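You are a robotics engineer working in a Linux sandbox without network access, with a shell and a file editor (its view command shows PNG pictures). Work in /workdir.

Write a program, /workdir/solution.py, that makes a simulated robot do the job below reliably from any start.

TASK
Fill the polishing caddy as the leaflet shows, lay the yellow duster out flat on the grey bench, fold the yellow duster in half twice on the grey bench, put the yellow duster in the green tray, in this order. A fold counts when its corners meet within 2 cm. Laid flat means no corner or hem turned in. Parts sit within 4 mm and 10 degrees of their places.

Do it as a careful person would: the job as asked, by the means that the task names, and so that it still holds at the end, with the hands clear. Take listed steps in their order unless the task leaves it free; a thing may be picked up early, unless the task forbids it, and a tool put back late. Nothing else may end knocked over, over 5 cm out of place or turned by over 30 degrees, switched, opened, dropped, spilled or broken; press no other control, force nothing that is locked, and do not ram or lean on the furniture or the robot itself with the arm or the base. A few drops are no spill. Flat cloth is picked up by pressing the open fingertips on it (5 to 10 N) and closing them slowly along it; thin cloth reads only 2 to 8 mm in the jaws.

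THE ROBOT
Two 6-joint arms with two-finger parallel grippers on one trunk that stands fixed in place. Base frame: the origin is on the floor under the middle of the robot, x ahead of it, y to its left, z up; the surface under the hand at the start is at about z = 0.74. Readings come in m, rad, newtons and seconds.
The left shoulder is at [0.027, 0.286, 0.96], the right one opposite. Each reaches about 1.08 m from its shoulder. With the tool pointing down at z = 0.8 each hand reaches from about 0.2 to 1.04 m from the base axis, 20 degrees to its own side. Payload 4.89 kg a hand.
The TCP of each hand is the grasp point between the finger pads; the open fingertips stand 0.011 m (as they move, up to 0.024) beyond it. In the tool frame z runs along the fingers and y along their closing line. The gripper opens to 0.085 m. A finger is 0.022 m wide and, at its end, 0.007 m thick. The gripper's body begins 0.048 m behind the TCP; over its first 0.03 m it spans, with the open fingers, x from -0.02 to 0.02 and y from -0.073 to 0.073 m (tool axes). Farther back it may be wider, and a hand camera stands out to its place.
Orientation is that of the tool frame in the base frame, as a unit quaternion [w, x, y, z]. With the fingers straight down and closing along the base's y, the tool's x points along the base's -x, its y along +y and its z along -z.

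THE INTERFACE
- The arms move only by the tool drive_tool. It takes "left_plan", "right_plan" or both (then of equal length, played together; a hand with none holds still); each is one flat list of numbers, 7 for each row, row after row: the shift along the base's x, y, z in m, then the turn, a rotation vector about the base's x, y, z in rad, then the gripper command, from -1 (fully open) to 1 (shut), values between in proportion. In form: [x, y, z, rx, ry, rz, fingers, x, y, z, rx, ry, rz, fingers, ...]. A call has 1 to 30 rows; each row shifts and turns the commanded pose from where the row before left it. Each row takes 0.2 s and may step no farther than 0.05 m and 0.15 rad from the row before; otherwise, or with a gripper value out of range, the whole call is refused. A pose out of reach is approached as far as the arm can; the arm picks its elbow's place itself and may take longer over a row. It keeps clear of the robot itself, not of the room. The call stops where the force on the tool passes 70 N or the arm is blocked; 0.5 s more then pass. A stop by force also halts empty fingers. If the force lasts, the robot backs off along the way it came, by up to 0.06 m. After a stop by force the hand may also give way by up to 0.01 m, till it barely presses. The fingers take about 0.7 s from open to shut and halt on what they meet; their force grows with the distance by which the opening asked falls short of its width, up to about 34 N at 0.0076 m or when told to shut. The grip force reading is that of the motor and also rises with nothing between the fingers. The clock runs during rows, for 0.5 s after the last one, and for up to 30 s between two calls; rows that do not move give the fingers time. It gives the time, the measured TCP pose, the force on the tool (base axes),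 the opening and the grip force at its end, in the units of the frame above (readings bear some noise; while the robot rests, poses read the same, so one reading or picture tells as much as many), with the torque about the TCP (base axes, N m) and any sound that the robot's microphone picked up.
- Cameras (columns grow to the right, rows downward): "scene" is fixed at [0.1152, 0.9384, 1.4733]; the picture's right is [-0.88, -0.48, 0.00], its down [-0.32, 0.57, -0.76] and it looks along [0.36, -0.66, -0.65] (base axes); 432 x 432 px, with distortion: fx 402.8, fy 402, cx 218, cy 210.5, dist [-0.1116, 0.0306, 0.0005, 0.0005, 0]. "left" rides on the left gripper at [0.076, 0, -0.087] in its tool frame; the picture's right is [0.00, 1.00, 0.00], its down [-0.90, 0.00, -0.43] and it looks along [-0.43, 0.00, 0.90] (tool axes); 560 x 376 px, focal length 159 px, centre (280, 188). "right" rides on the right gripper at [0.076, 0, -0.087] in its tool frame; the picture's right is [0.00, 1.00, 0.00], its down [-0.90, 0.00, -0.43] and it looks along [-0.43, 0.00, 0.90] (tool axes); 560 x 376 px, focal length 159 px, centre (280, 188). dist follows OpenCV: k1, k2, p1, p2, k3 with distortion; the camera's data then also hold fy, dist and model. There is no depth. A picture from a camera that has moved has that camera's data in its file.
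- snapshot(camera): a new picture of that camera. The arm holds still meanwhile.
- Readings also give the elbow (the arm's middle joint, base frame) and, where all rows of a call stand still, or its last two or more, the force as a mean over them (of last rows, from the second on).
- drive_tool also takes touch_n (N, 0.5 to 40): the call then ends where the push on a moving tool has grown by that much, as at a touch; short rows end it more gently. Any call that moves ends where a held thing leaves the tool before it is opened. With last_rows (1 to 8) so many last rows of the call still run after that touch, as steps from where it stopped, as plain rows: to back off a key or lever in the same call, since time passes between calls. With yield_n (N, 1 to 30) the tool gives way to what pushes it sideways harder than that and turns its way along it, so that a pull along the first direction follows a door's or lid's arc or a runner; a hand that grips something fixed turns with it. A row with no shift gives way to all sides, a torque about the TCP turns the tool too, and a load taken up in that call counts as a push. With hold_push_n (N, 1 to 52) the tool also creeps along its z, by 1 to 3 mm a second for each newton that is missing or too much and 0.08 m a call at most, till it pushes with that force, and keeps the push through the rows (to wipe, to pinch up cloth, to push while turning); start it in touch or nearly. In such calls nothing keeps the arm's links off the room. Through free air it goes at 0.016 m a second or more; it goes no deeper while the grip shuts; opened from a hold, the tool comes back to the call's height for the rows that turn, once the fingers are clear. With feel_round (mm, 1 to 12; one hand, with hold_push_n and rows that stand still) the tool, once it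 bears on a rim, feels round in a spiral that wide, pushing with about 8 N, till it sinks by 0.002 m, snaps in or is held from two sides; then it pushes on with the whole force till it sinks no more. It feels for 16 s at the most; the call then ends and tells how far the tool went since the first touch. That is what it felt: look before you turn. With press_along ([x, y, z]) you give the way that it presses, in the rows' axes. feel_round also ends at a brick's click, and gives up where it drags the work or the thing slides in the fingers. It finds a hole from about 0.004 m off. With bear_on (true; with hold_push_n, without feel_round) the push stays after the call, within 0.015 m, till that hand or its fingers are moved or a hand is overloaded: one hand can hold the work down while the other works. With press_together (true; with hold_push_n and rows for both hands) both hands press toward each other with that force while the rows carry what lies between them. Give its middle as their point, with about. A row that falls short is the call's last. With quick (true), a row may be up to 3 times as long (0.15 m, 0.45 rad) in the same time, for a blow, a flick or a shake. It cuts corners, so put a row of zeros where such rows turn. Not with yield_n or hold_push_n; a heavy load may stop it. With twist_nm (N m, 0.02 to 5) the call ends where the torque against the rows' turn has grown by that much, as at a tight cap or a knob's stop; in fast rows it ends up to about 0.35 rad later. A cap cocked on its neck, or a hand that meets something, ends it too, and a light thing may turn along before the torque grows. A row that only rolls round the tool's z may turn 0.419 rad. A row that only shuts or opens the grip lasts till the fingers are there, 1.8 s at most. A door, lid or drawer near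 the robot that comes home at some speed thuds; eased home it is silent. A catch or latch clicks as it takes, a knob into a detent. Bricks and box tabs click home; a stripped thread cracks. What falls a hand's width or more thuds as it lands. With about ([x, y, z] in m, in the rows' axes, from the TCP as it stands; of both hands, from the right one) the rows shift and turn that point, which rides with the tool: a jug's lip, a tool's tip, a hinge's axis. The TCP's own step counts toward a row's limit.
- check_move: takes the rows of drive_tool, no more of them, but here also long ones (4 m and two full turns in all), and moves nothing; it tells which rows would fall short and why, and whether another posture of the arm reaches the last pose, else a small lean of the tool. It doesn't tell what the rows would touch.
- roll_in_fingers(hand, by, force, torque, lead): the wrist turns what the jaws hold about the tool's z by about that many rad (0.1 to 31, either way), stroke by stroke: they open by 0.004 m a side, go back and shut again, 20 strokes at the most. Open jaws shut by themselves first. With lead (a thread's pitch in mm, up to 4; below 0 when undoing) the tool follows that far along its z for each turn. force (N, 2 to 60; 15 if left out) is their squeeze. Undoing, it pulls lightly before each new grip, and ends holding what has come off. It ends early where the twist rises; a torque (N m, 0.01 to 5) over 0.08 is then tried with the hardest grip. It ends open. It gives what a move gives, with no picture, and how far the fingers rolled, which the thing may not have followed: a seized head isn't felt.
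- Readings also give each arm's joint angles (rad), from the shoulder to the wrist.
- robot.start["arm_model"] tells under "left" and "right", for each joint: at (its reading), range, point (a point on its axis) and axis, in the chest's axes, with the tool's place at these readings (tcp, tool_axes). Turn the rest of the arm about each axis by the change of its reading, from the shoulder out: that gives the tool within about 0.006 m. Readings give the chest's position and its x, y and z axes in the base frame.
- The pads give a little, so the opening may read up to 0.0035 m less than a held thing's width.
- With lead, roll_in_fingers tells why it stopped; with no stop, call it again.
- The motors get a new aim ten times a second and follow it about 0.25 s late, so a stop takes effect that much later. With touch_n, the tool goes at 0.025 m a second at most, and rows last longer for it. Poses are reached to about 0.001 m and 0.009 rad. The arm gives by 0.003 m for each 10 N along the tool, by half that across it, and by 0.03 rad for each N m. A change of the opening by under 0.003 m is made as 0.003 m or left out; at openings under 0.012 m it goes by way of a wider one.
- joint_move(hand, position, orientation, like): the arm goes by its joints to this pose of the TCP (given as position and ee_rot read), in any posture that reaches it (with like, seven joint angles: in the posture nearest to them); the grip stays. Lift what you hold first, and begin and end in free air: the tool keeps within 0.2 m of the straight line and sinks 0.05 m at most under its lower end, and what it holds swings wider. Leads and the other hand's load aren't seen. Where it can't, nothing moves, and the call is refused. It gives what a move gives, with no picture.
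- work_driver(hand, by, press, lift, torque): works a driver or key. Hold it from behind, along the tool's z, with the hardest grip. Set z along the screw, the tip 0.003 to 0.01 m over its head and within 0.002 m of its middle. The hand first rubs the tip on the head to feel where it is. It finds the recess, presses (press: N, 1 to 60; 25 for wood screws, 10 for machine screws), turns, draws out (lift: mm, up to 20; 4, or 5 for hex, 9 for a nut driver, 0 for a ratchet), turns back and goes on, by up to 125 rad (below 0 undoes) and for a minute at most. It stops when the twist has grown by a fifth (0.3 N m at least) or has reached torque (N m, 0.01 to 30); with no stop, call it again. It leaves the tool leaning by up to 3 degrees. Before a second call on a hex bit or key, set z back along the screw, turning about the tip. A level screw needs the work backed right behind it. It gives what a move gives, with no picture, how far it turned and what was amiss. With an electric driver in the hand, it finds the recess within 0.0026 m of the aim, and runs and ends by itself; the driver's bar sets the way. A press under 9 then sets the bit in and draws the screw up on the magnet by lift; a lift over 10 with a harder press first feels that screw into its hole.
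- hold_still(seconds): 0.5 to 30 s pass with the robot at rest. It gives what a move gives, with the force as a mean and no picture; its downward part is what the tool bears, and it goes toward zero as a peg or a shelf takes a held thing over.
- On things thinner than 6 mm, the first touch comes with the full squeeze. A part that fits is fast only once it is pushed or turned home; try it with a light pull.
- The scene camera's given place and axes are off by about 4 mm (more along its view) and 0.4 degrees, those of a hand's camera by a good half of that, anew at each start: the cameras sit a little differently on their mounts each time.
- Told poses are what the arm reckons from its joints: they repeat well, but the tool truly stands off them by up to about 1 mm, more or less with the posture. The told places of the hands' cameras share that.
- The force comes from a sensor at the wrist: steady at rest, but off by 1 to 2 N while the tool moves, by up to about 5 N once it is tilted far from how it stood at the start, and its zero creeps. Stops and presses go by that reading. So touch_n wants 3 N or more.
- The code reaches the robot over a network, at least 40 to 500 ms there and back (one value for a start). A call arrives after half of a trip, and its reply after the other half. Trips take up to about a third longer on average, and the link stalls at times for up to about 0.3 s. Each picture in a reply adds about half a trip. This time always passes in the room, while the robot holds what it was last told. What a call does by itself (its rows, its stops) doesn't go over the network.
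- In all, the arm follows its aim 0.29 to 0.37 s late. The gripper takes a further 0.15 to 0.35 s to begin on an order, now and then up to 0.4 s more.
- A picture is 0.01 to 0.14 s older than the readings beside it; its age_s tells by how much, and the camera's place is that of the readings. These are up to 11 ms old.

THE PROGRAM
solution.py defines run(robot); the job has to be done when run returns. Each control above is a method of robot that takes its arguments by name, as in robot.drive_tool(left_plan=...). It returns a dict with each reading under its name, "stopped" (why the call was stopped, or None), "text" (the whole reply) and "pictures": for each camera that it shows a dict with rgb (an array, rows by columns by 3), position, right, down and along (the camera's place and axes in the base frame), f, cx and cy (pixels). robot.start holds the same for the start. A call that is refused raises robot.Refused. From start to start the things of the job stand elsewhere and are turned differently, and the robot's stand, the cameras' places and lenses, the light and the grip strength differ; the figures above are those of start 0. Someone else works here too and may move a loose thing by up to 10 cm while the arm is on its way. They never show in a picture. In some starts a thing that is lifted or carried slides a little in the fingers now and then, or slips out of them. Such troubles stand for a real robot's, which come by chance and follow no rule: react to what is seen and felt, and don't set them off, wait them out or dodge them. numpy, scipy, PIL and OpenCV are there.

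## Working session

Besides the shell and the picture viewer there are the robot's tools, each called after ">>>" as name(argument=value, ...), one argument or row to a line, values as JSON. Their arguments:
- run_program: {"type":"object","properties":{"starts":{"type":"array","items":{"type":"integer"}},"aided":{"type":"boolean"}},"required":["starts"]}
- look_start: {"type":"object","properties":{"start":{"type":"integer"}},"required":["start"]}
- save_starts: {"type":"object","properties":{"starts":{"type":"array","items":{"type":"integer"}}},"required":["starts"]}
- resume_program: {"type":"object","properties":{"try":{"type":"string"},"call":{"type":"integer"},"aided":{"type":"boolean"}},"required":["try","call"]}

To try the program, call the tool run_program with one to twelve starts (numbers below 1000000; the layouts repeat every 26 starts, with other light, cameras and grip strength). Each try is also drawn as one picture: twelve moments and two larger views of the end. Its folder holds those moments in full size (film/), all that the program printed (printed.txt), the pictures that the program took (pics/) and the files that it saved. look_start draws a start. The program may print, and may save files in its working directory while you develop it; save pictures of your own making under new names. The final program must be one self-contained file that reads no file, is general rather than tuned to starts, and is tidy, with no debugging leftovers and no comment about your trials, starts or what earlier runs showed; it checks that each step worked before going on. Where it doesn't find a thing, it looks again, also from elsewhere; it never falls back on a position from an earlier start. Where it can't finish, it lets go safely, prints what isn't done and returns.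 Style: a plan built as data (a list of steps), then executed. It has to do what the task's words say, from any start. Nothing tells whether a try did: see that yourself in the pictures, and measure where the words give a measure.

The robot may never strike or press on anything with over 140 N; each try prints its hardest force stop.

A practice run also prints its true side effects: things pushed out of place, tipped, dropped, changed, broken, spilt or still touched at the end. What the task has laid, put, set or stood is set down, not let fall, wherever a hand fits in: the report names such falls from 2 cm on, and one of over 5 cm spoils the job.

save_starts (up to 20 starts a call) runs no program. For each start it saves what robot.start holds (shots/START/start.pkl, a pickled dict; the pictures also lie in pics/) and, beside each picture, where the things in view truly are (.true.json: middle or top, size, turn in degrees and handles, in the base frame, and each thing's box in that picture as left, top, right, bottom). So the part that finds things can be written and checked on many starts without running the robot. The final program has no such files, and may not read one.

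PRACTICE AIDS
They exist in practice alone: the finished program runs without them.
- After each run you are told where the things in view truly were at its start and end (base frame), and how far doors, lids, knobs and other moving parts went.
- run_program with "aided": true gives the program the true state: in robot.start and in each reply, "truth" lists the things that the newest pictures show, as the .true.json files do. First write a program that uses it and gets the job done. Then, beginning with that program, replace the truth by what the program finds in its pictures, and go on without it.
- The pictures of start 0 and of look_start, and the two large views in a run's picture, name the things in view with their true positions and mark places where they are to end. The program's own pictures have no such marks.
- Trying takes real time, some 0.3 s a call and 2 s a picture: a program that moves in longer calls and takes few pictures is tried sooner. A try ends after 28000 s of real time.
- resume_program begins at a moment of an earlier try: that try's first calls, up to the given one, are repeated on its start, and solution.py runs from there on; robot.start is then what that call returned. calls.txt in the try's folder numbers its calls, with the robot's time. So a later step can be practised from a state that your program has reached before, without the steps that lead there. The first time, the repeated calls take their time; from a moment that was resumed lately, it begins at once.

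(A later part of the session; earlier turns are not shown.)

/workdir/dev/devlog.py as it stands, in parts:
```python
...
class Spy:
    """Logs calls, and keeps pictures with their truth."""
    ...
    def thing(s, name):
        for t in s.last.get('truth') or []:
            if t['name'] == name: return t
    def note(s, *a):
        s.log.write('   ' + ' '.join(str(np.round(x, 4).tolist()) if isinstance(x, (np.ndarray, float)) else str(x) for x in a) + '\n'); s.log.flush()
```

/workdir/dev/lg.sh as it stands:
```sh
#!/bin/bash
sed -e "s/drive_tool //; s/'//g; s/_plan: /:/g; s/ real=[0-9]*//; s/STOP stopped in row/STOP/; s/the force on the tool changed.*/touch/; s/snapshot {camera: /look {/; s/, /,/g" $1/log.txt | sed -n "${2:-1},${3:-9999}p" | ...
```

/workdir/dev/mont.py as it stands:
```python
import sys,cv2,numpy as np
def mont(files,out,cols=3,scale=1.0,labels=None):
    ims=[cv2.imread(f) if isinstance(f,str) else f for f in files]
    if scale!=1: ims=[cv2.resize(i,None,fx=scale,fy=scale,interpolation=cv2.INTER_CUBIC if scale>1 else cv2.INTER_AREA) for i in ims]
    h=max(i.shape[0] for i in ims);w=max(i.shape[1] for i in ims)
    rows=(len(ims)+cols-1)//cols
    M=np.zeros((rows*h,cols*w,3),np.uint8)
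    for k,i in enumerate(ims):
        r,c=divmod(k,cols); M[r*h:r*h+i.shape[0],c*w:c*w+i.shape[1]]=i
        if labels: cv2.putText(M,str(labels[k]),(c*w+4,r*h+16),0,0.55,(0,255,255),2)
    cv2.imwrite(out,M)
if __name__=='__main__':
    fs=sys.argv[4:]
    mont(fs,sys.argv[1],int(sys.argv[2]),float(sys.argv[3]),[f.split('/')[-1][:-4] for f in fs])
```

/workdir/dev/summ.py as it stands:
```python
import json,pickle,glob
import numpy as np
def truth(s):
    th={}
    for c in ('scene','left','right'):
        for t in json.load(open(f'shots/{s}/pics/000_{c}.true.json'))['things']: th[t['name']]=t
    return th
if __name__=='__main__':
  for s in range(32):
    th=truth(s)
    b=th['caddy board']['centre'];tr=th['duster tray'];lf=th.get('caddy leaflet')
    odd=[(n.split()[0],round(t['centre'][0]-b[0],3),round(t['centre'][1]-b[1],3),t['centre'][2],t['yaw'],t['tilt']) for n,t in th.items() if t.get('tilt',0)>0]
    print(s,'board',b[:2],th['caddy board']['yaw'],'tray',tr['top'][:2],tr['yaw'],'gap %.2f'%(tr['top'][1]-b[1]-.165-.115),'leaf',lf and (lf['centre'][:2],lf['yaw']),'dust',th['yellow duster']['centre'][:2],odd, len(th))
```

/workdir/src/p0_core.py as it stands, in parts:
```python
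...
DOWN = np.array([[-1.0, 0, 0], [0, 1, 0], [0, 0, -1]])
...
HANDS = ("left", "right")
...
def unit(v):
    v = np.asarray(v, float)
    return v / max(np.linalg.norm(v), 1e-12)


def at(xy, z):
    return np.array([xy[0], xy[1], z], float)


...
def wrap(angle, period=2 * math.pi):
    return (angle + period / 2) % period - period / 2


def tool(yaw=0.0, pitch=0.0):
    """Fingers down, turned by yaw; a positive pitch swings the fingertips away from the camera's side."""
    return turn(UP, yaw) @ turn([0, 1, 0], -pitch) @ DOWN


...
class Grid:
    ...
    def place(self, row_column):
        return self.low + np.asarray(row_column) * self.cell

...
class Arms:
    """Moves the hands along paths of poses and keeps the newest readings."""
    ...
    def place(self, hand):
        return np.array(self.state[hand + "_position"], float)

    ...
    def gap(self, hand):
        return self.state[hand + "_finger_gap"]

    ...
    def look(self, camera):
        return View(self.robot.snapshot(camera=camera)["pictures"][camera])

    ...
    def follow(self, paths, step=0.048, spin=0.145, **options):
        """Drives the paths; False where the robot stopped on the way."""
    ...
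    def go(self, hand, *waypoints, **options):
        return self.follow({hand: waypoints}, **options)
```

```bash
cd /workdir; ls runs/010_start1/pics | grep png | tr '\n' ' '; cat runs/010_start1/calls.txt | tail -34 | cut -c1-100; cd runs/010_start1/pics; f=($(ls *.png)); python ../../../dev/mont.py ../../../view/a.png 2 1.3 ${f[@]: -9:2} ${f[@]: -4:1} ${f[@]: -1:1}
```

```text
041_left.png 045_left.png 047_left.png 059_right.png 063_scene.png 065_left.png 066_right.png 069_left.png 070_right.png 073_left.png 23 65.1 s drive_tool
24 68.0 s drive_tool
25 69.3 s drive_tool
26 72.8 s drive_tool
27 76.6 s drive_tool
28 79.2 s drive_tool
29 80.8 s drive_tool
30 81.0 s snapshot
31 83.6 s drive_tool
32 85.1 s drive_tool
33 85.3 s snapshot
34 87.8 s drive_tool
35 88.0 s snapshot
36 89.6 s drive_tool
37 91.1 s drive_tool
38 92.4 s drive_tool
39 93.9 s drive_tool
40 95.4 s drive_tool
41 96.7 s drive_tool
42 102.5 s drive_tool
43 103.6 s drive_tool
44 103.8 s snapshot
45 106.8 s drive_tool
46 108.5 s drive_tool
47 108.7 s snapshot
48 113.1 s drive_tool
49 113.4 s snapshot
50 113.7 s snapshot
51 116.2 s drive_tool
52 116.4 s snapshot
53 116.7 s snapshot
54 118.3 s drive_tool
55 120.9 s drive_tool
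56 121.1 s snapshot
```

View /workdir/view/a.png

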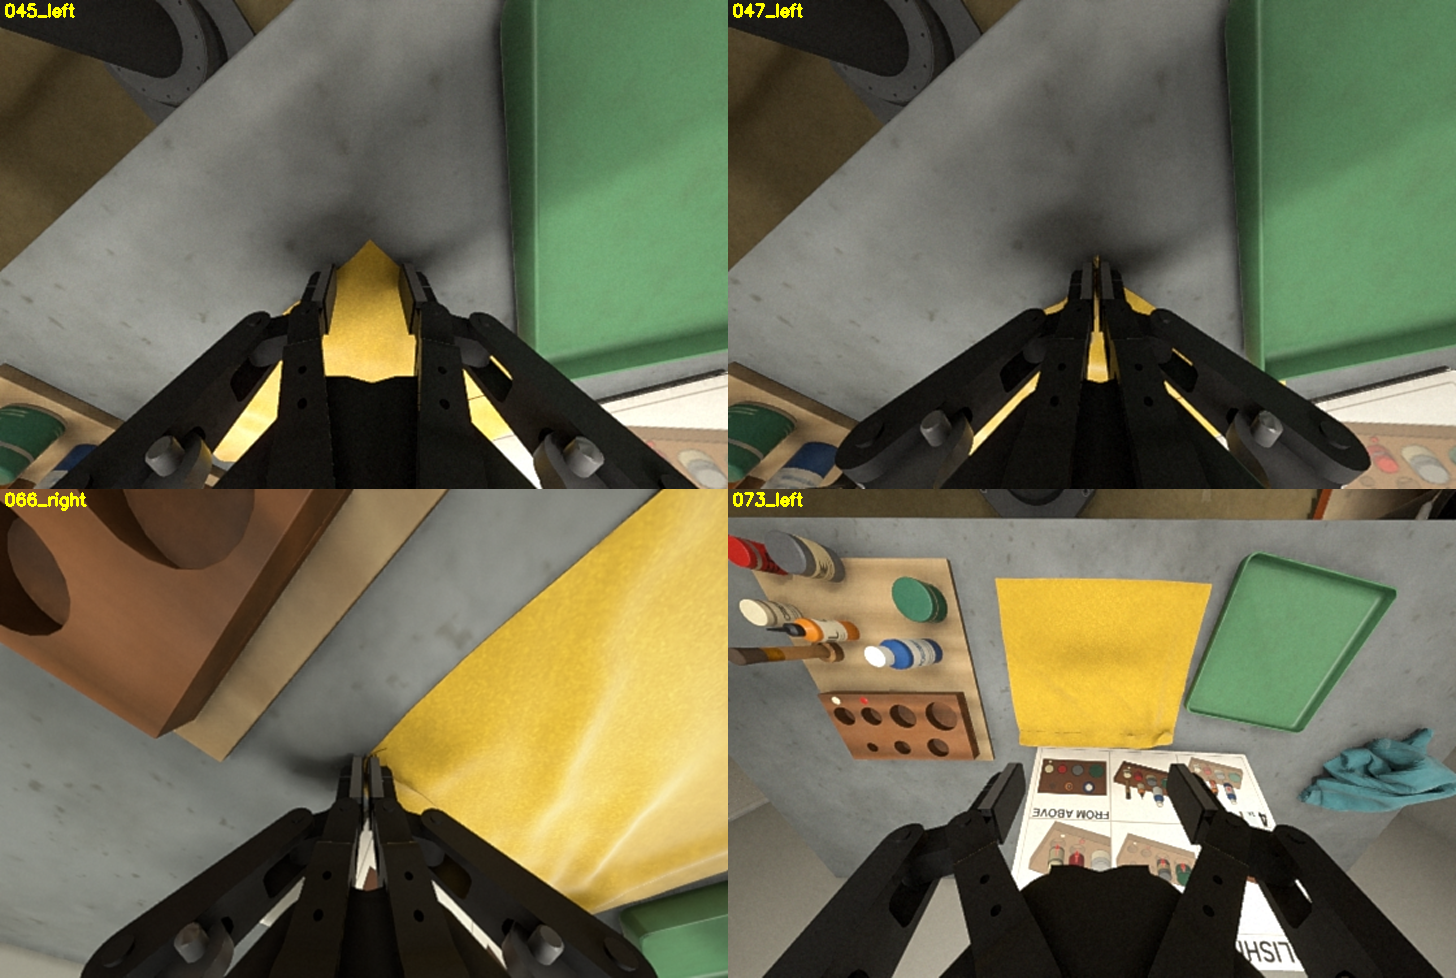

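```bash
cd /workdir; cat > dev/dims.py <<'E'
import glob,re,numpy as np,collections,sys
sys.path.insert(0,'dev')
from summ import truth
best=collections.defaultdict(lambda:np.zeros(6))
for f in glob.glob('runs/*/log.txt'):
    s=int(f.split('start')[1].split('/')[0])
    for m in re.finditer(r'own=(\[\[.*?\]\])',open(f).read()):
        c=np.array(eval(m.group(1)))
        d=[np.linalg.norm(c[i]-c[j]) for i,j in((0,1),(1,2),(2,3),(3,0),(0,2),(1,3))]
        best[s]=np.maximum(best[s],d)
for s in sorted(best): print(s,best[s].round(3))
print(truth(0)['yellow duster'])
E
python dev/dims.py
```

```text
0 [0.282 0.288 0.261 0.292 0.373 0.363]
1 [0.313 0.289 0.318 0.313 0.413 0.441]
2 [0.26  0.228 0.295 0.291 0.4   0.274]
7 [0.304 0.298 0.273 0.287 0.403 0.184]
8 [0.279 0.239 0.236 0.282 0.404 0.189]
11 [0.278 0.295 0.288 0.299 0.321 0.399]
13 [0.162 0.247 0.192 0.272 0.321 0.317]
19 [0.244 0.272 0.221 0.309 0.206 0.393]
24 [0.293 0.263 0.206 0.286 0.232 0.366]
25 [0.2   0.219 0.198 0.215 0.334 0.173]
{'name': 'yellow duster', 'centre': [0.647, 0.205, 0.757], 'corners': [[0.535, 0.223, 0.755], [0.609, 0.12, 0.751], [0.747, 0.159, 0.746], [0.737, 0.255, 0.774]], 'top_z': 0.806, 'own_corners': [[0.722, 0.246, 0.741], [0.747, 0.159, 0.746], [0.585, 0.23, 0.742], [0.57, 0.266, 0.741]], 'lies_open': 0.26, 'box': [411, 154, 484, 233]}
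```

```bash
cd /workdir; cat > dev/cl1.py <<'E'
SIDE=0.318
def own(robot): return np.array(robot.thing('yellow duster')['own_corners'])
def pinch2(a, spots, gap=0.04, push=7):
    """spots: hand -> (xy, R)"""
    a.follow({h:[(at(q,0.83),R,gap),(at(q,0.772),)] for h,(q,R) in spots.items()})
    a.follow({h:[(at(q,0.755),)] for h,(q,R) in spots.items()},touch_n=4)
    a.follow({h:[(None,),(None,),(None,None,0.),(None,)] for h in spots},hold_push_n=push)
def corner_spots(cl,cr,fwd,inset=0.025):
    """cl, cr: corners for left/right hand; fwd: direction into the cloth"""
    h=unit((cl-cr)[:2]); n=np.array([h[1],-h[0]]); n*=np.sign(n@fwd)
    out={}
    for k,c,d in (('left',cl,unit(n-h)),('right',cr,unit(n+h))):
        out[k]=(c[:2]+d*inset,tool(wrap(math.atan2(d[1],d[0]),math.pi)))
    return out
def top(a,robot,front,yc):
    a.follow({'left':[(at([front+0.22,yc],1.0),DOWN,0.085)],'right':[(at([front+0.1,yc-0.36],1.0),DOWN,0.085)]})
    a.look('left'); return own(robot)
def up(a,dz=0.08): a.follow({h:[(a.place(h)+[0,0,dz],)] for h in HANDS})
def pair(o,near=True):
    two=o[np.argsort(o[:,0]*(1 if near else -1))[:2]]; return two[np.argsort(-two[:,1])]
E
cat > dev/exp5.py <<'E'
def run(robot):
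    robot=Spy(robot); a=Arms.__new__(Arms); a.robot=robot; a.state=robot.hold_still(seconds=0.5); a.asked={h:0.085 for h in HANDS}
    front=0.45; yc=0.215
    a.look('left'); o=own(robot)
    sp=corner_spots(*pair(o),np.array([1.,0]))
    pinch2(a,sp)
    span=0.26; Y={'left':yc+span/2,'right':yc-span/2}; xs=front-0.04
    a.follow({k:[(at([0.58,Y[k]],0.9),),(at([0.55,Y[k]],1.1),),(at([xs,Y[k]],1.1),)] for k in HANDS},step=0.04)
    a.follow({'left':[(at([xs,yc+span/2+0.03],1.1),)],'right':[(at([xs,yc-span/2-0.03],1.1),)]},touch_n=3)
    a.look('scene')
    yl,yr=a.place('left')[1]-0.002,a.place('right')[1]+0.002
    R={'left':tool(0.785),'right':tool(-0.785)}
    a.follow({h:[(at([xs,y],1.0),),(at([xs+0.25,y],0.785),),(at([front+0.315,y],0.768),)] for h,y in (('left',yl),('right',yr))},step=0.03)
    a.look('left'); a.look('right')
    a.follow({h:[(None,None,0.04),(None,)] for h in HANDS})
    up(a,0.05); a.look('left'); a.look('right')
    o=top(a,robot,front,yc)
    # fold near -> far, fixed orientation
    sp=corner_spots(*pair(o),np.array([1.,0]),0.02)
    pinch2(a,sp,0.034)
    far=dict(zip(HANDS,pair(o,False)))
    path={}
    for h in HANDS:
        p=a.place(h); xe=far[h][0]-0.015; xm=(p[0]+xe)/2; r=(xe-p[0])/2
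        path[h]=[(np.array([xm-r*math.cos(t),p[1],0.77+0.7*r*math.sin(t)]),) for t in np.linspace(0,math.pi,9)[1:]]
    a.follow(path,step=0.035)
    a.look('left'); a.look('right')
    a.follow({h:[(None,None,0.04),(None,)] for h in HANDS})
    up(a,0.05); a.look('left'); a.look('right')
    o=top(a,robot,front,yc)
E
cat src/p0_core.py dev/devlog.py dev/cl1.py dev/exp5.py > solution.py
```

```text
(no output)
```

>>> resume_program(
  try="010_start1",
  call=55,
  aided=true,
)

```text
start 1: the program ran to its end; ended at 181 s after 29 calls; force stops 0; side effects: duster tray was pushed out of place; picture: runs/011_start1/film.png
truly, at the start (base frame, m): green wax tin middle [0.544, -0.029, 0.767], turned 176.0 degrees; steel wool roll middle [0.498, -0.155, 0.773], turned 41.0 degrees; red touch-up pot middle [0.495, -0.223, 0.769], turned 45.0 degrees; cream touch-up pot middle [0.56, -0.245, 0.769], turned 127.0 degrees; blue polish bottle middle [0.61, -0.05, 0.797], turned -90.0 degrees; orange oil bottle middle [0.581, -0.167, 0.795], turned -157.0 degrees; round dusting brush middle [0.61, -0.21, 0.801], turned -90.0 degrees; yellow duster middle [0.641, 0.199, 0.758], its own corners [[0.705, 0.241, 0.741], [0.737, 0.153, 0.741], [0.605, 0.224, 0.758], [0.604, 0.304, 0.741]], 26% lying open; grey bench top [0.845, 0.2, 0.74], turned -90.0 degrees; duster tray top [0.616, 0.511, 0.744], turned -101.0 degrees; polishing caddy middle [0.74, -0.13, 0.761], turned -90.0 degrees; caddy board middle [0.655, -0.13, 0.751], turned -90.0 degrees; green tray middle [0.616, 0.511, 0.751], turned -101.0 degrees; caddy leaflet middle [0.89, 0.311, 0.873], turned -93.0 degrees
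truly, at the end (base frame, m): green wax tin middle [0.544, -0.029, 0.767], turned 176.0 degrees; steel wool roll middle [0.498, -0.155, 0.773], turned 41.0 degrees; red touch-up pot middle [0.495, -0.223, 0.769], turned 45.0 degrees; cream touch-up pot middle [0.56, -0.245, 0.769], turned 127.0 degrees; blue polish bottle middle [0.61, -0.05, 0.797], turned -90.0 degrees; orange oil bottle middle [0.581, -0.167, 0.795], turned -157.0 degrees; round dusting brush middle [0.61, -0.21, 0.801], turned -90.0 degrees; yellow duster middle [0.623, 0.101, 0.752], its own corners [[0.688, 0.135, 0.741], [0.521, 0.018, 0.743], [0.82, 0.069, 0.751], [0.527, 0.011, 0.743]], 34% lying open; grey bench top [0.845, 0.2, 0.74], turned -90.0 degrees; duster tray top [0.701, 0.521, 0.744], turned -93.0 degrees; caddy board middle [0.655, -0.13, 0.751], turned -90.0 degrees; caddy leaflet middle [0.898, 0.309, 0.873], turned -95.0 degrees; polishing caddy middle [0.744, -0.128, 0.761], turned -92.0 degrees; green tray middle [0.701, 0.521, 0.751], turned -93.0 degrees
```

```bash
cd /workdir; dev/lg.sh runs/011_start1 1 99 260
```

```text
#1 t=122.1 hold_still {seconds: 0.5} 
#2 t= look {left}  snap001 open=0.86 top=0.767 own=[[0.749,0.364,0.767],[0.75,0.075,0.747],[0.511,0.07,0.741],[0.516,0.388,0.741]]
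#3 t=125.1 {left:9,right:9} left:p=[0.5337,0.3697,0.7723] F=[0.1,0.8,-0.1] gap=0.0406 gf=0.1 right:p=[0.5294,0.0878,0.7721] F=[-0.3,-0.1,-0.6] gap=0.0406 gf=0.1
#4 t=126.6 {left:1,right:1,touch_n: 4} left:p=[0.5338,0.37,0.7643] F=[0.4,0.3,1.4] gap=0.0394 gf=0.2 right:p=[0.529,0.0872,0.7636] F=[0.5,-0.2,1.2] gap=0.0406 gf=0.0 STOP 1 (left hand): touch
#5 t=133.1 {left:4,right:4,hold_push_n: 7} left:p=[0.5334,0.3694,0.7655] F=[-1.3,-0.3,7.7] gap=0.0008 gf=0.9 right:p=[0.5292,0.0881,0.7651] F=[0.1,2.3,7.1] gap=0.0027 gf=12.1
#6 t=134.6 {left:14,right:14} left:p=[0.5599,0.3557,0.8408] F=[0.1,0.1,-0.7] gap=0.0004 gf=0.1 right:p=[0.5583,0.0856,0.8385] F=[0.0,-0.1,-0.7] gap=0.0027 gf=12.2 STOP 3 (left hand): the held thing left the tool; the commanded pose is now the measured one
#7 t=147.6 {left:7,right:7,touch_n: 3} left:p=[0.4097,0.3749,1.0993] F=[0.2,0.6,0.2] gap=0.0004 gf=0.0 right:p=[0.4098,0.0551,1.1001] F=[0.2,-0.3,-1.2] gap=0.0023 gf=12.1
#8 t= look {scene}  snap002 open=0.15 top=1.085 own=[[0.573,0.125,0.746],[0.419,0.015,0.803],[0.391,0.038,1.08],[0.379,0.012,0.804]]
#9 t=153.3 {left:19,right:19} left:p=[0.7658,0.3737,0.7794] F=[-7.5,0.1,24.6] gap=0.0 gf=23.9 right:p=[0.7638,0.0561,0.7696] F=[-0.7,0.0,1.3] gap=0.0023 gf=12.0
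#10 t= look {left}  snap003 open=0.32 top=0.791 own=[[0.687,0.126,0.741],[0.512,0.019,0.742],[0.745,0.039,0.75],[0.512,0.012,0.743]]
#11 t= look {right}  snap004 open=0.32 top=0.791 own=[[0.687,0.126,0.741],[0.512,0.019,0.742],[0.745,0.039,0.75],[0.512,0.012,0.743]]
#12 t=156.8 {left:2,right:2} left:p=[0.7669,0.3737,0.7795] F=[-0.2,-0.3,-0.4] gap=0.0402 gf=0.0 right:p=[0.7645,0.0562,0.7691] F=[-0.4,-0.2,-0.2] gap=0.0406 gf=0.1
#13 t=158.1 {left:2,right:2} left:p=[0.7647,0.3731,0.8181] F=[-0.2,0.4,-0.5] gap=0.0402 gf=0.0 right:p=[0.7649,0.0569,0.8188] F=[-0.2,0.5,-0.4] gap=0.041 gf=0.1
#14 t= look {left}  snap005 open=0.34 top=0.79 own=[[0.686,0.128,0.741],[0.512,0.018,0.742],[0.812,0.052,0.752],[0.512,0.011,0.744]]
#15 t= look {right}  snap006 open=0.34 top=0.79 own=[[0.686,0.128,0.741],[0.512,0.018,0.742],[0.812,0.052,0.752],[0.512,0.011,0.744]]
#16 t=161.4 {left:8,right:8} left:p=[0.6707,0.2152,1.0003] F=[0.4,0.0,0.0] gap=0.085 gf=0.1 right:p=[0.5494,-0.1446,0.9996] F=[0.7,0.0,-0.6] gap=0.085 gf=0.1
#17 t= look {left}  snap007 open=0.34 top=0.79 own=[[0.686,0.128,0.741],[0.512,0.018,0.742],[0.812,0.052,0.752],[0.512,0.011,0.744]]
#18 t=163.8 {left:9,right:9} left:p=[0.5651,0.0638,0.8729] F=[6.4,16.9,-4.2] gap=0.0328 gf=0.0 right:p=[0.5313,-0.019,0.8715] F=[-6.1,-16.8,3.1] gap=0.0335 gf=0.1
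#19 t=164.7 {left:3,right:3,touch_n: 4} left:p=[0.5647,0.0631,0.8726] F=[0.7,1.3,0.4] gap=0.0339 gf=0.1 right:p=[0.5314,-0.0184,0.8714] F=[-0.2,-0.8,-1.6] gap=0.0339 gf=0.0 STOP 1 (left hand): the arm was blocked (hand on the other arm); the commanded pose is 
#20 t=167.0 {left:4,right:4,hold_push_n: 7} left:p=[0.5651,0.0634,0.8647] F=[0.1,0.3,0.5] gap=0.0 gf=24.2 right:p=[0.5309,-0.0192,0.8602] F=[-0.1,0.0,-0.2] gap=0.0 gf=24.2 TEXT stops so far: 1
#21 t=172.1 {left:17,right:17} left:p=[0.6703,0.0632,0.7703] F=[-0.2,0.3,-0.4] gap=0.0 gf=24.1 right:p=[0.7984,-0.0178,0.7962] F=[-10.9,-3.7,46.7] gap=0.0 gf=19.7 TEXT stops so far: 1
#22 t= look {left}  snap008 open=0.34 top=0.79 own=[[0.686,0.128,0.741],[0.512,0.018,0.742],[0.812,0.052,0.752],[0.512,0.011,0.744]]
#23 t= look {right}  snap009 open=0.34 top=0.79 own=[[0.686,0.128,0.741],[0.512,0.018,0.742],[0.812,0.052,0.752],[0.512,0.011,0.744]]
#24 t=176.6 {left:2,right:2} left:p=[0.6711,0.0632,0.7698] F=[-0.2,0.2,0.0] gap=0.0402 gf=0.0 right:p=[0.7999,-0.0179,0.7964] F=[-0.3,0.3,-0.3] gap=0.0402 gf=0.1 TEXT stops so far: 1
#25 t=177.9 {left:2,right:2} left:p=[0.6705,0.0634,0.8203] F=[-0.1,-0.2,-0.5] gap=0.0402 gf=0.0 right:p=[0.7978,-0.0184,0.8202] F=[-0.6,-0.2,-0.5] gap=0.0402 gf=0.0 TEXT stops so far: 1
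#26 t= look {left}  snap010 open=0.34 top=0.791 own=[[0.688,0.135,0.741],[0.521,0.018,0.743],[0.82,0.069,0.751],[0.527,0.011,0.743]]
#27 t= look {right}  snap011 open=0.34 top=0.791 own=[[0.688,0.135,0.741],[0.521,0.018,0.743],[0.82,0.069,0.751],[0.527,0.011,0.743]]
#28 t=180.8 {left:7,right:7} left:p=[0.67,0.2152,0.9997] F=[0.1,0.0,-0.6] gap=0.085 gf=0.1 right:p=[0.5506,-0.1459,0.9997] F=[0.2,0.2,-0.9] gap=0.085 gf=0.1 TEXT stops so far: 1
#29 t= look {left}  snap012 open=0.34 top=0.791 own=[[0.688,0.135,0.741],[0.521,0.018,0.743],[0.82,0.069,0.751],[0.527,0.011,0.743]]
```

View /workdir/runs/011_start1/film.png

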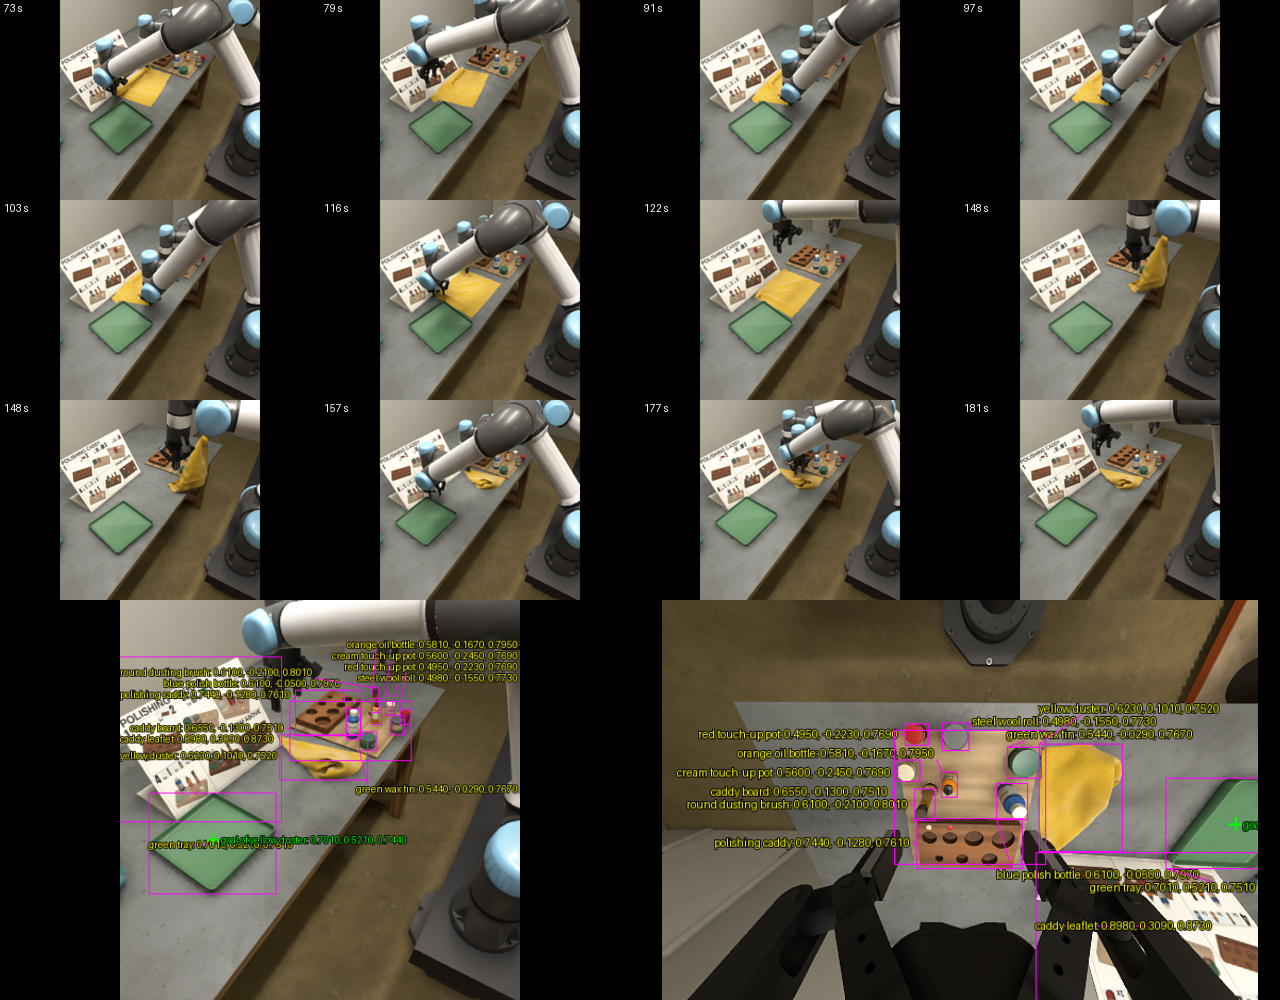

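```bash
cd /workdir; cat runs/010_start1/printed.txt | head -30; grep -h "hold_push_n" runs/00[6-9]*/log.txt | sed -e "s/drive_tool //; s/'//g; s/ real=[0-9]*//" | grep -o "gap=.*" | awk '{print $1,$2}' | tr '\n' ';' | head -c 2500
cat > dev/exp6.py <<'E'
def run(robot):
    robot=Spy(robot); robot.cloth=False; a=Arms.__new__(Arms); a.robot=robot; a.state=robot.hold_still(seconds=0.5); a.asked={h:0.085 for h in HANDS}
    def trial(name,q,yaw,gap,close,push=7,lift=True):
        h='left'
        a.go(h,(at(q,0.81),tool(yaw),gap),(at(q,0.770),))
        a.go(h,(at(q,0.755),),touch_n=4)
        t=a.state['time']; z0=a.place(h)[2]
        close(h,gap,push)
        s=a.state; r=[name,'dt %.1f'%(s['time']-t),'z %.4f %.4f'%(z0,a.place(h)[2]),'F',s['left_wrist_force'],'gap',s['left_finger_gap'],'gf',s['left_grasp_force']]
        a.go(h,(at(q,0.80),),(None,),(None,)); s=a.state
        r+=['lifted',s['left_finger_gap'],s['left_grasp_force'],s['stopped']]
        print(*r)
        a.go(h,(at(q,0.77),)); a.go(h,(None,None,gap),(at(q,0.81),))
    def shot(h,gap,push): a.go(h,(None,),(None,),(None,None,0.),(None,),hold_push_n=push)
    def plain(h,gap,push):
        a.go(h,(None,),(None,),hold_push_n=push); a.go(h,(None,None,0.),(None,))
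    def moving(h,gap,push):
        a.go(h,(None,),(None,),hold_push_n=push); p=a.place(h); a.go(h,(p+[0,0,0.0005],None,0.),*[(p+[0,0,0.0005+0.0003*k],) for k in range(1,6)])
    def ramp(h,gap,push): a.go(h,(None,),(None,),(None,None,gap*0.7),(None,None,gap*0.4),(None,None,0.),(None,),hold_push_n=push)
    for nm,c in (('shot',shot),('plain',plain),('moving',moving),('ramp',ramp)): trial('bare '+nm,[0.478,0.3],1.57,0.04,c)
    k=0
    for x in (0.54,0.61,0.68):
        for y in (0.35,0.27,0.19,0.11):
            nm,c=(('shot',shot),('plain',plain),('moving',moving),('ramp',ramp))[(k+k//4)%4]; k+=1
            trial(nm,[x,y],0.0 if x<0.6 else (0.785 if x<0.65 else -0.785),0.04,c)
E
cat src/p0_core.py dev/devlog.py dev/cl1.py dev/exp6.py > solution.py
```

```text
time: 87.8
left_position: [0.5699, 0.3145, 0.7653]
left_ee_rot: [0.003, 0.267, 0.964, 0.001]
left_wrist_force: [0.1, -1.3, 8.2]
left_mean force: [-0.24, -0.63, 7.31]
left_torque: [0.03, -0.03, -0.03]
left_finger_gap: 0.0023
left_grasp_force: 29.5
left_joint angles: [-0.056, 0.471, 0.0, 2.108, 2.585, 1.571, -0.599]
left_elbow: [0.2529, 0.424, 1.3391]
right_position: [0.6371, 0.0445, 0.7724]
right_ee_rot: [-0.002, -0.493, 0.87, 0.001]
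right_wrist_force: [-0.3, 0.0, -0.2]
right_mean force: [-0.2, -0.08, 0.0]
right_torque: [-0.02, -0.07, 0.0]
right_finger_gap: 0.0406
right_grasp_force: 0.0
right_joint angles: [0.496, 0.831, 0.0, 1.374, 2.199, 1.569, -0.536]
right_elbow: [0.333, -0.265, 1.2469]
left joints allow a turn about the tool's z of: [2.443, -3.665]
chest position: [0.0, -0.0002, 0.9601]
chest axes: [[1.0, 0.0, 0.0002], [0.0, 1.0, 0.0001], [-0.0002, -0.0001, 1.0]]
gap=0.0094 gf=27.5;gap=0.0073 gf=19.4;gap=0.0076 gf=26.1;gap=0.0073 gf=11.2;gap=0.0094 gf=27.0;gap=0.002 gf=29.5;gap=0.0053 gf=22.1;gap=0.002 gf=35.8;gap=0.0064 gf=17.5;gap=0.0024 gf=26.4;gap=0.0029 gf=10.9;gap=0.0029 gf=20.3;gap=0.0029 gf=11.8;gap=0.0029 gf=10.5;gap=0.0031 gf=29.9;gap=0.0 gf=1.9;gap=0.0027 gf=5.7;gap=0.0088 gf=33.3;gap=0.0099 gf=33.3;gap=0.0023 gf=9.0;gap=0.002 gf=13.2;gap=0.0036 gf=12.0;gap=0.0 gf=1.8;gap=0.0023 gf=12.6;gap=0.0045 gf=5.0;gap=0.0015 gf=8.3;gap=0.0036 gf=23.2;gap=0.0023 gf=11.6;gap=0.0026 gf=5.9;gap=0.0029 gf=10.9;gap=0.0021 gf=33.5;gap=0.0023 gf=13.5;gap=0.0016 gf=33.9;gap=0.0031 gf=29.8;gap=0.002 gf=5.0;gap=0.0031 gf=10.1;gap=0.0023 gf=14.9;gap=0.0092 gf=36.7;gap=0.0011 gf=6.1;gap=0.0 gf=1.9;gap=0.0044 gf=21.1;gap=0.0017 gf=5.1;gap=0.0036 gf=4.3;gap=0.0032 gf=6.8;gap=0.0399 gf=0.0;gap=0.0044 gf=7.2;gap=0.0118 gf=19.9;gap=0.0023 gf=21.0;gap=0.0103 gf=33.0;gap=0.0027 gf=15.0;gap=0.0028 gf=6.3;gap=0.0024 gf=11.2;gap=0.0024 gf=11.2;gap=0.0036 gf=7.3;gap=0.002 gf=22.9;gap=0.0036 gf=4.1;gap=0.0 gf=1.4;gap=0.0035 gf=31.0;gap=0.0027 gf=13.7;gap=0.0016 gf=24.9;gap=0.0023 gf=30.8;gap=0.0012 gf=12.3;gap=0.0 gf=24.9;
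```

>>> resume_program(
  try="010_start1",
  call=55,
  aided=false,
)

```text
start 1: the program ran to its end; ended at 325 s after 105 calls; force stops 0; side effects: none; picture: runs/012_start1/film.png
truly, at the start (base frame, m): green wax tin middle [0.544, -0.029, 0.767], turned 176.0 degrees; steel wool roll middle [0.498, -0.155, 0.773], turned 41.0 degrees; red touch-up pot middle [0.495, -0.223, 0.769], turned 45.0 degrees; cream touch-up pot middle [0.56, -0.245, 0.769], turned 127.0 degrees; blue polish bottle middle [0.61, -0.05, 0.797], turned -90.0 degrees; orange oil bottle middle [0.581, -0.167, 0.795], turned -157.0 degrees; round dusting brush middle [0.61, -0.21, 0.801], turned -90.0 degrees; yellow duster middle [0.641, 0.199, 0.758], its own corners [[0.705, 0.241, 0.741], [0.737, 0.153, 0.741], [0.605, 0.224, 0.758], [0.604, 0.304, 0.741]], 26% lying open; grey bench top [0.845, 0.2, 0.74], turned -90.0 degrees; duster tray top [0.616, 0.511, 0.744], turned -101.0 degrees; polishing caddy middle [0.74, -0.13, 0.761], turned -90.0 degrees; caddy board middle [0.655, -0.13, 0.751], turned -90.0 degrees; green tray middle [0.616, 0.511, 0.751], turned -101.0 degrees; caddy leaflet middle [0.89, 0.311, 0.873], turned -93.0 degrees
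truly, at the end (base frame, m): green wax tin middle [0.544, -0.029, 0.767], turned 176.0 degrees; steel wool roll middle [0.498, -0.155, 0.773], turned 41.0 degrees; red touch-up pot middle [0.495, -0.223, 0.769], turned 45.0 degrees; cream touch-up pot middle [0.56, -0.245, 0.769], turned 127.0 degrees; blue polish bottle middle [0.61, -0.05, 0.797], turned -90.0 degrees; orange oil bottle middle [0.581, -0.167, 0.795], turned -157.0 degrees; round dusting brush middle [0.61, -0.21, 0.801], turned -90.0 degrees; yellow duster middle [0.636, 0.248, 0.744], its own corners [[0.757, 0.382, 0.762], [0.679, 0.103, 0.752], [0.493, 0.098, 0.741], [0.51, 0.401, 0.741]], 74% lying open; grey bench top [0.845, 0.2, 0.74], turned -90.0 degrees; duster tray top [0.616, 0.512, 0.744], turned -100.0 degrees; caddy board middle [0.655, -0.13, 0.751], turned -90.0 degrees; polishing caddy middle [0.74, -0.13, 0.761], turned -90.0 degrees; caddy leaflet middle [0.89, 0.311, 0.873], turned -93.0 degrees; green tray middle [0.616, 0.512, 0.751], turned -100.0 degrees
bare shot dt 2.8 z 0.7625 0.7638 F [-0.8, 0.4, 6.6] gap 0.0 gf 23.9 lifted 0.0 24.1 None
bare plain dt 3.5 z 0.7625 0.7634 F [-4.5, -1.7, 15.2] gap 0.0 gf 21.7 lifted 0.0 21.4 stopped in row 3 (left hand): the held thing left the tool; the commanded pose is now the measured one
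bare moving dt 4.1 z 0.7624 0.7638 F [-3.0, -1.2, 7.6] gap 0.0 gf 24.5 lifted 0.0 24.0 None
bare ramp dt 3.8 z 0.7625 0.7638 F [-1.2, 0.4, 6.1] gap 0.0 gf 24.1 lifted 0.0 24.8 None
shot dt 5.7 z 0.7641 0.7655 F [-0.6, 0.6, 4.0] gap 0.0023 gf 30.0 lifted 0.0023 29.5 None
plain dt 7.4 z 0.7637 0.7654 F [1.6, 0.1, 10.2] gap 0.0051 gf 5.2 lifted 0.002 30.3 None
moving dt 8.8 z 0.7636 0.7651 F [-0.8, -0.2, 6.7] gap 0.002 gf 30.0 lifted 0.002 29.7 None
ramp dt 2.9 z 0.7640 0.7655 F [0.0, 0.8, 8.0] gap 0.0051 gf 7.9 lifted 0.0016 29.6 None
plain dt 4.1 z 0.7641 0.7654 F [-0.5, 1.4, 11.4] gap 0.002 gf 29.6 lifted 0.002 29.7 None
moving dt 8.1 z 0.7636 0.7651 F [0.3, -1.1, 7.4] gap 0.0023 gf 8.5 lifted 0.0023 8.5 None
ramp dt 3.4 z 0.7635 0.7652 F [-0.9, 0.7, 7.0] gap 0.002 gf 29.7 lifted 0.002 29.4 None
shot dt 2.3 z 0.7638 0.7659 F [-0.4, 1.8, 6.3] gap 0.0023 gf 29.4 lifted 0.002 29.4 None
moving dt 8.1 z 0.7639 0.7659 F [-0.3, -1.8, 7.2] gap 0.0023 gf 6.5 lifted 0.0023 5.7 None
ramp dt 3.4 z 0.7640 0.7653 F [-2.0, 0.6, 9.1] gap 0.0 gf 17.4 lifted 0.0 17.1 stopped in row 3 (left hand): the held thing left the tool; the commanded pose is now the measured one
shot dt 6.5 z 0.7637 0.7653 F [0.4, 2.0, 6.4] gap 0.002 gf 4.8 lifted 0.002 4.6 None
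plain dt 3.2 z 0.7647 0.7663 F [0.9, 0.7, 9.9] gap 0.0 gf 21.4 lifted 0.0 21.7 stopped in row 3 (left hand): the held thing left the tool; the commanded pose is now the measured one
```

```bash
cd /workdir; cat runs/012_start1/printed.txt
```

```text
bare shot dt 2.8 z 0.7625 0.7638 F [-0.8, 0.4, 6.6] gap 0.0 gf 23.9 lifted 0.0 24.1 None
bare plain dt 3.5 z 0.7625 0.7634 F [-4.5, -1.7, 15.2] gap 0.0 gf 21.7 lifted 0.0 21.4 stopped in row 3 (left hand): the held thing left the tool; the commanded pose is now the measured one
bare moving dt 4.1 z 0.7624 0.7638 F [-3.0, -1.2, 7.6] gap 0.0 gf 24.5 lifted 0.0 24.0 None
bare ramp dt 3.8 z 0.7625 0.7638 F [-1.2, 0.4, 6.1] gap 0.0 gf 24.1 lifted 0.0 24.8 None
shot dt 5.7 z 0.7641 0.7655 F [-0.6, 0.6, 4.0] gap 0.0023 gf 30.0 lifted 0.0023 29.5 None
plain dt 7.4 z 0.7637 0.7654 F [1.6, 0.1, 10.2] gap 0.0051 gf 5.2 lifted 0.002 30.3 None
moving dt 8.8 z 0.7636 0.7651 F [-0.8, -0.2, 6.7] gap 0.002 gf 30.0 lifted 0.002 29.7 None
ramp dt 2.9 z 0.7640 0.7655 F [0.0, 0.8, 8.0] gap 0.0051 gf 7.9 lifted 0.0016 29.6 None
plain dt 4.1 z 0.7641 0.7654 F [-0.5, 1.4, 11.4] gap 0.002 gf 29.6 lifted 0.002 29.7 None
moving dt 8.1 z 0.7636 0.7651 F [0.3, -1.1, 7.4] gap 0.0023 gf 8.5 lifted 0.0023 8.5 None
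ramp dt 3.4 z 0.7635 0.7652 F [-0.9, 0.7, 7.0] gap 0.002 gf 29.7 lifted 0.002 29.4 None
shot dt 2.3 z 0.7638 0.7659 F [-0.4, 1.8, 6.3] gap 0.0023 gf 29.4 lifted 0.002 29.4 None
moving dt 8.1 z 0.7639 0.7659 F [-0.3, -1.8, 7.2] gap 0.0023 gf 6.5 lifted 0.0023 5.7 None
ramp dt 3.4 z 0.7640 0.7653 F [-2.0, 0.6, 9.1] gap 0.0 gf 17.4 lifted 0.0 17.1 stopped in row 3 (left hand): the held thing left the tool; the commanded pose is now the measured one
shot dt 6.5 z 0.7637 0.7653 F [0.4, 2.0, 6.4] gap 0.002 gf 4.8 lifted 0.002 4.6 None
plain dt 3.2 z 0.7647 0.7663 F [0.9, 0.7, 9.9] gap 0.0 gf 21.4 lifted 0.0 21.7 stopped in row 3 (left hand): the held thing left the tool; the commanded pose is now the measured one
```

```bash
cd /workdir; cat > dev/cl1.py <<'E'
SIDE=0.318
def own(robot): return np.array(robot.thing('yellow duster')['own_corners'])
def resumed(robot):
    a=Arms.__new__(Arms); a.robot=robot; a.state=robot.hold_still(seconds=0.5); a.asked={h:(0.0 if a.gap(h)<0.012 else a.gap(h)) for h in HANDS}; return a
def pinch2(a, spots, gap=0.034, push=7):
    """spots: hand -> (xy, R)"""
    todo=dict(spots)
    for k in range(3):
        a.follow({h:[(at(q,0.81),R,gap),(at(q,0.770),)] for h,(q,R) in todo.items()})
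        a.follow({h:[(at(q,0.755),)] for h,(q,R) in todo.items()},touch_n=4)
        a.follow({h:[(None,),(None,),(None,None,gap*0.5),(None,None,0.),(None,)] for h in todo},hold_push_n=push)
        a.follow({h:[(a.place(h)+[0,0,0.012],),(None,),(None,)] for h in todo})
        todo={h:(q+0.004*(-R[:2,0])*np.sign(-R[0,0]*a.into[0]-R[1,0]*a.into[1]),R) for h,(q,R) in todo.items() if a.gap(h)<0.001}
        if not todo: return True
        a.robot.note('repinch',list(todo))
    raise RuntimeError('pinch')
def corner_spots(a,cl,cr,fwd,inset=0.025):
    h=unit((cl-cr)[:2]); n=np.array([h[1],-h[0]]); n*=np.sign(n@fwd); a.into=n
    out={}
    for k,c,d in (('left',cl,unit(n-h)),('right',cr,unit(n+h))):
        out[k]=(c[:2]+d*inset,tool(wrap(math.atan2(d[1],d[0]),math.pi)))
    return out
def top(a,robot,front,yc):
    a.follow({'left':[(at([front+0.22,yc],1.0),DOWN,0.085)],'right':[(at([front+0.1,yc-0.36],1.0),DOWN,0.085)]})
    a.look('left'); return own(robot)
def up(a,dz=0.08): a.follow({h:[(a.place(h)+[0,0,dz],)] for h in HANDS})
def pair(o,near=True):
    two=o[np.argsort(o[:,0]*(1 if near else -1))[:2]]; return two[np.argsort(-two[:,1])]
def must(ok):
    if not ok: raise RuntimeError('stopped')
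E
cat > dev/exp5.py <<'E'
def run(robot):
    robot=Spy(robot); a=resumed(robot)
    front=0.45; yc=0.205
    a.look('left'); o=own(robot)
    sp=corner_spots(a,*pair(o),np.array([1.,0]))
    pinch2(a,sp)
    span=0.26; Y={'left':yc+span/2,'right':yc-span/2}; xs=front-0.04
    must(a.follow({k:[(at([0.58,Y[k]],0.9),),(at([0.55,Y[k]],1.1),),(at([xs,Y[k]],1.1),)] for k in HANDS},step=0.04))
    a.follow({'left':[(at([xs,yc+span/2+0.03],1.1),)],'right':[(at([xs,yc-span/2-0.03],1.1),)]},touch_n=3)
    a.look('scene')
    yl,yr=a.place('left')[1]-0.002,a.place('right')[1]+0.002
    must(a.follow({h:[(at([xs,y],1.0),),(at([xs+0.25,y],0.785),),(at([front+0.31,y],0.768),)] for h,y in (('left',yl),('right',yr))},step=0.03))
    a.look('left'); a.look('right')
    a.follow({h:[(None,None,0.04),(None,)] for h in HANDS})
    up(a,0.05); a.look('left'); a.look('right')
    o=top(a,robot,front,yc)
    sp=corner_spots(a,*pair(o),np.array([1.,0]),0.02)
    pinch2(a,sp,0.03)
    far=dict(zip(HANDS,pair(o,False)))
    path={}
    for h in HANDS:
        p=a.place(h); xe=far[h][0]-0.015; xm=(p[0]+xe)/2; r=(xe-p[0])/2
        path[h]=[(np.array([xm-r*math.cos(t),p[1],0.77+0.7*r*math.sin(t)]),) for t in np.linspace(0,math.pi,9)[1:]]
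    must(a.follow(path,step=0.035))
    a.look('left'); a.look('right')
    a.follow({h:[(None,None,0.04),(None,)] for h in HANDS})
    up(a,0.05); a.look('left'); a.look('right')
    o=top(a,robot,front,yc)
E
cat src/p0_core.py dev/devlog.py dev/cl1.py dev/exp5.py > solution.py
```

```text
(no output)
```

>>> resume_program(
  try="010_start1",
  call=55,
  aided=true,
)

```text
start 1: the program crashed; ended at 182 s after 34 calls; force stops 0; side effects: none; picture: runs/013_start1/film.png
truly, at the start (base frame, m): green wax tin middle [0.544, -0.029, 0.767], turned 176.0 degrees; steel wool roll middle [0.498, -0.155, 0.773], turned 41.0 degrees; red touch-up pot middle [0.495, -0.223, 0.769], turned 45.0 degrees; cream touch-up pot middle [0.56, -0.245, 0.769], turned 127.0 degrees; blue polish bottle middle [0.61, -0.05, 0.797], turned -90.0 degrees; orange oil bottle middle [0.581, -0.167, 0.795], turned -157.0 degrees; round dusting brush middle [0.61, -0.21, 0.801], turned -90.0 degrees; yellow duster middle [0.641, 0.199, 0.758], its own corners [[0.705, 0.241, 0.741], [0.737, 0.153, 0.741], [0.605, 0.224, 0.758], [0.604, 0.304, 0.741]], 26% lying open; grey bench top [0.845, 0.2, 0.74], turned -90.0 degrees; duster tray top [0.616, 0.511, 0.744], turned -101.0 degrees; polishing caddy middle [0.74, -0.13, 0.761], turned -90.0 degrees; caddy board middle [0.655, -0.13, 0.751], turned -90.0 degrees; green tray middle [0.616, 0.511, 0.751], turned -101.0 degrees; caddy leaflet middle [0.89, 0.311, 0.873], turned -93.0 degrees
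truly, at the end (base frame, m): green wax tin middle [0.544, -0.029, 0.767], turned 176.0 degrees; steel wool roll middle [0.498, -0.155, 0.773], turned 41.0 degrees; red touch-up pot middle [0.495, -0.223, 0.769], turned 45.0 degrees; cream touch-up pot middle [0.56, -0.245, 0.769], turned 127.0 degrees; blue polish bottle middle [0.61, -0.05, 0.797], turned -90.0 degrees; orange oil bottle middle [0.581, -0.167, 0.795], turned -157.0 degrees; round dusting brush middle [0.61, -0.21, 0.801], turned -90.0 degrees; yellow duster middle [0.585, 0.087, 0.752], its own corners [[0.385, 0.072, 0.709], [0.516, 0.095, 0.75], [0.755, 0.055, 0.774], [0.534, 0.126, 0.747]], 32% lying open; duster tray top [0.616, 0.511, 0.744], turned -101.0 degrees; caddy board middle [0.655, -0.13, 0.751], turned -90.0 degrees; polishing caddy middle [0.74, -0.13, 0.761], turned -90.0 degrees; caddy leaflet middle [0.89, 0.311, 0.873], turned -93.0 degrees; green tray middle [0.616, 0.511, 0.751], turned -101.0 degrees
Traceback (most recent call last):
  File "solution.py", line 258, in run
    pinch2(a,sp,0.03)
    ~~~~~~^^^^^^^^^^^
  File "solution.py", line 226, in pinch2
    raise RuntimeError('pinch')
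RuntimeError: pinch
```

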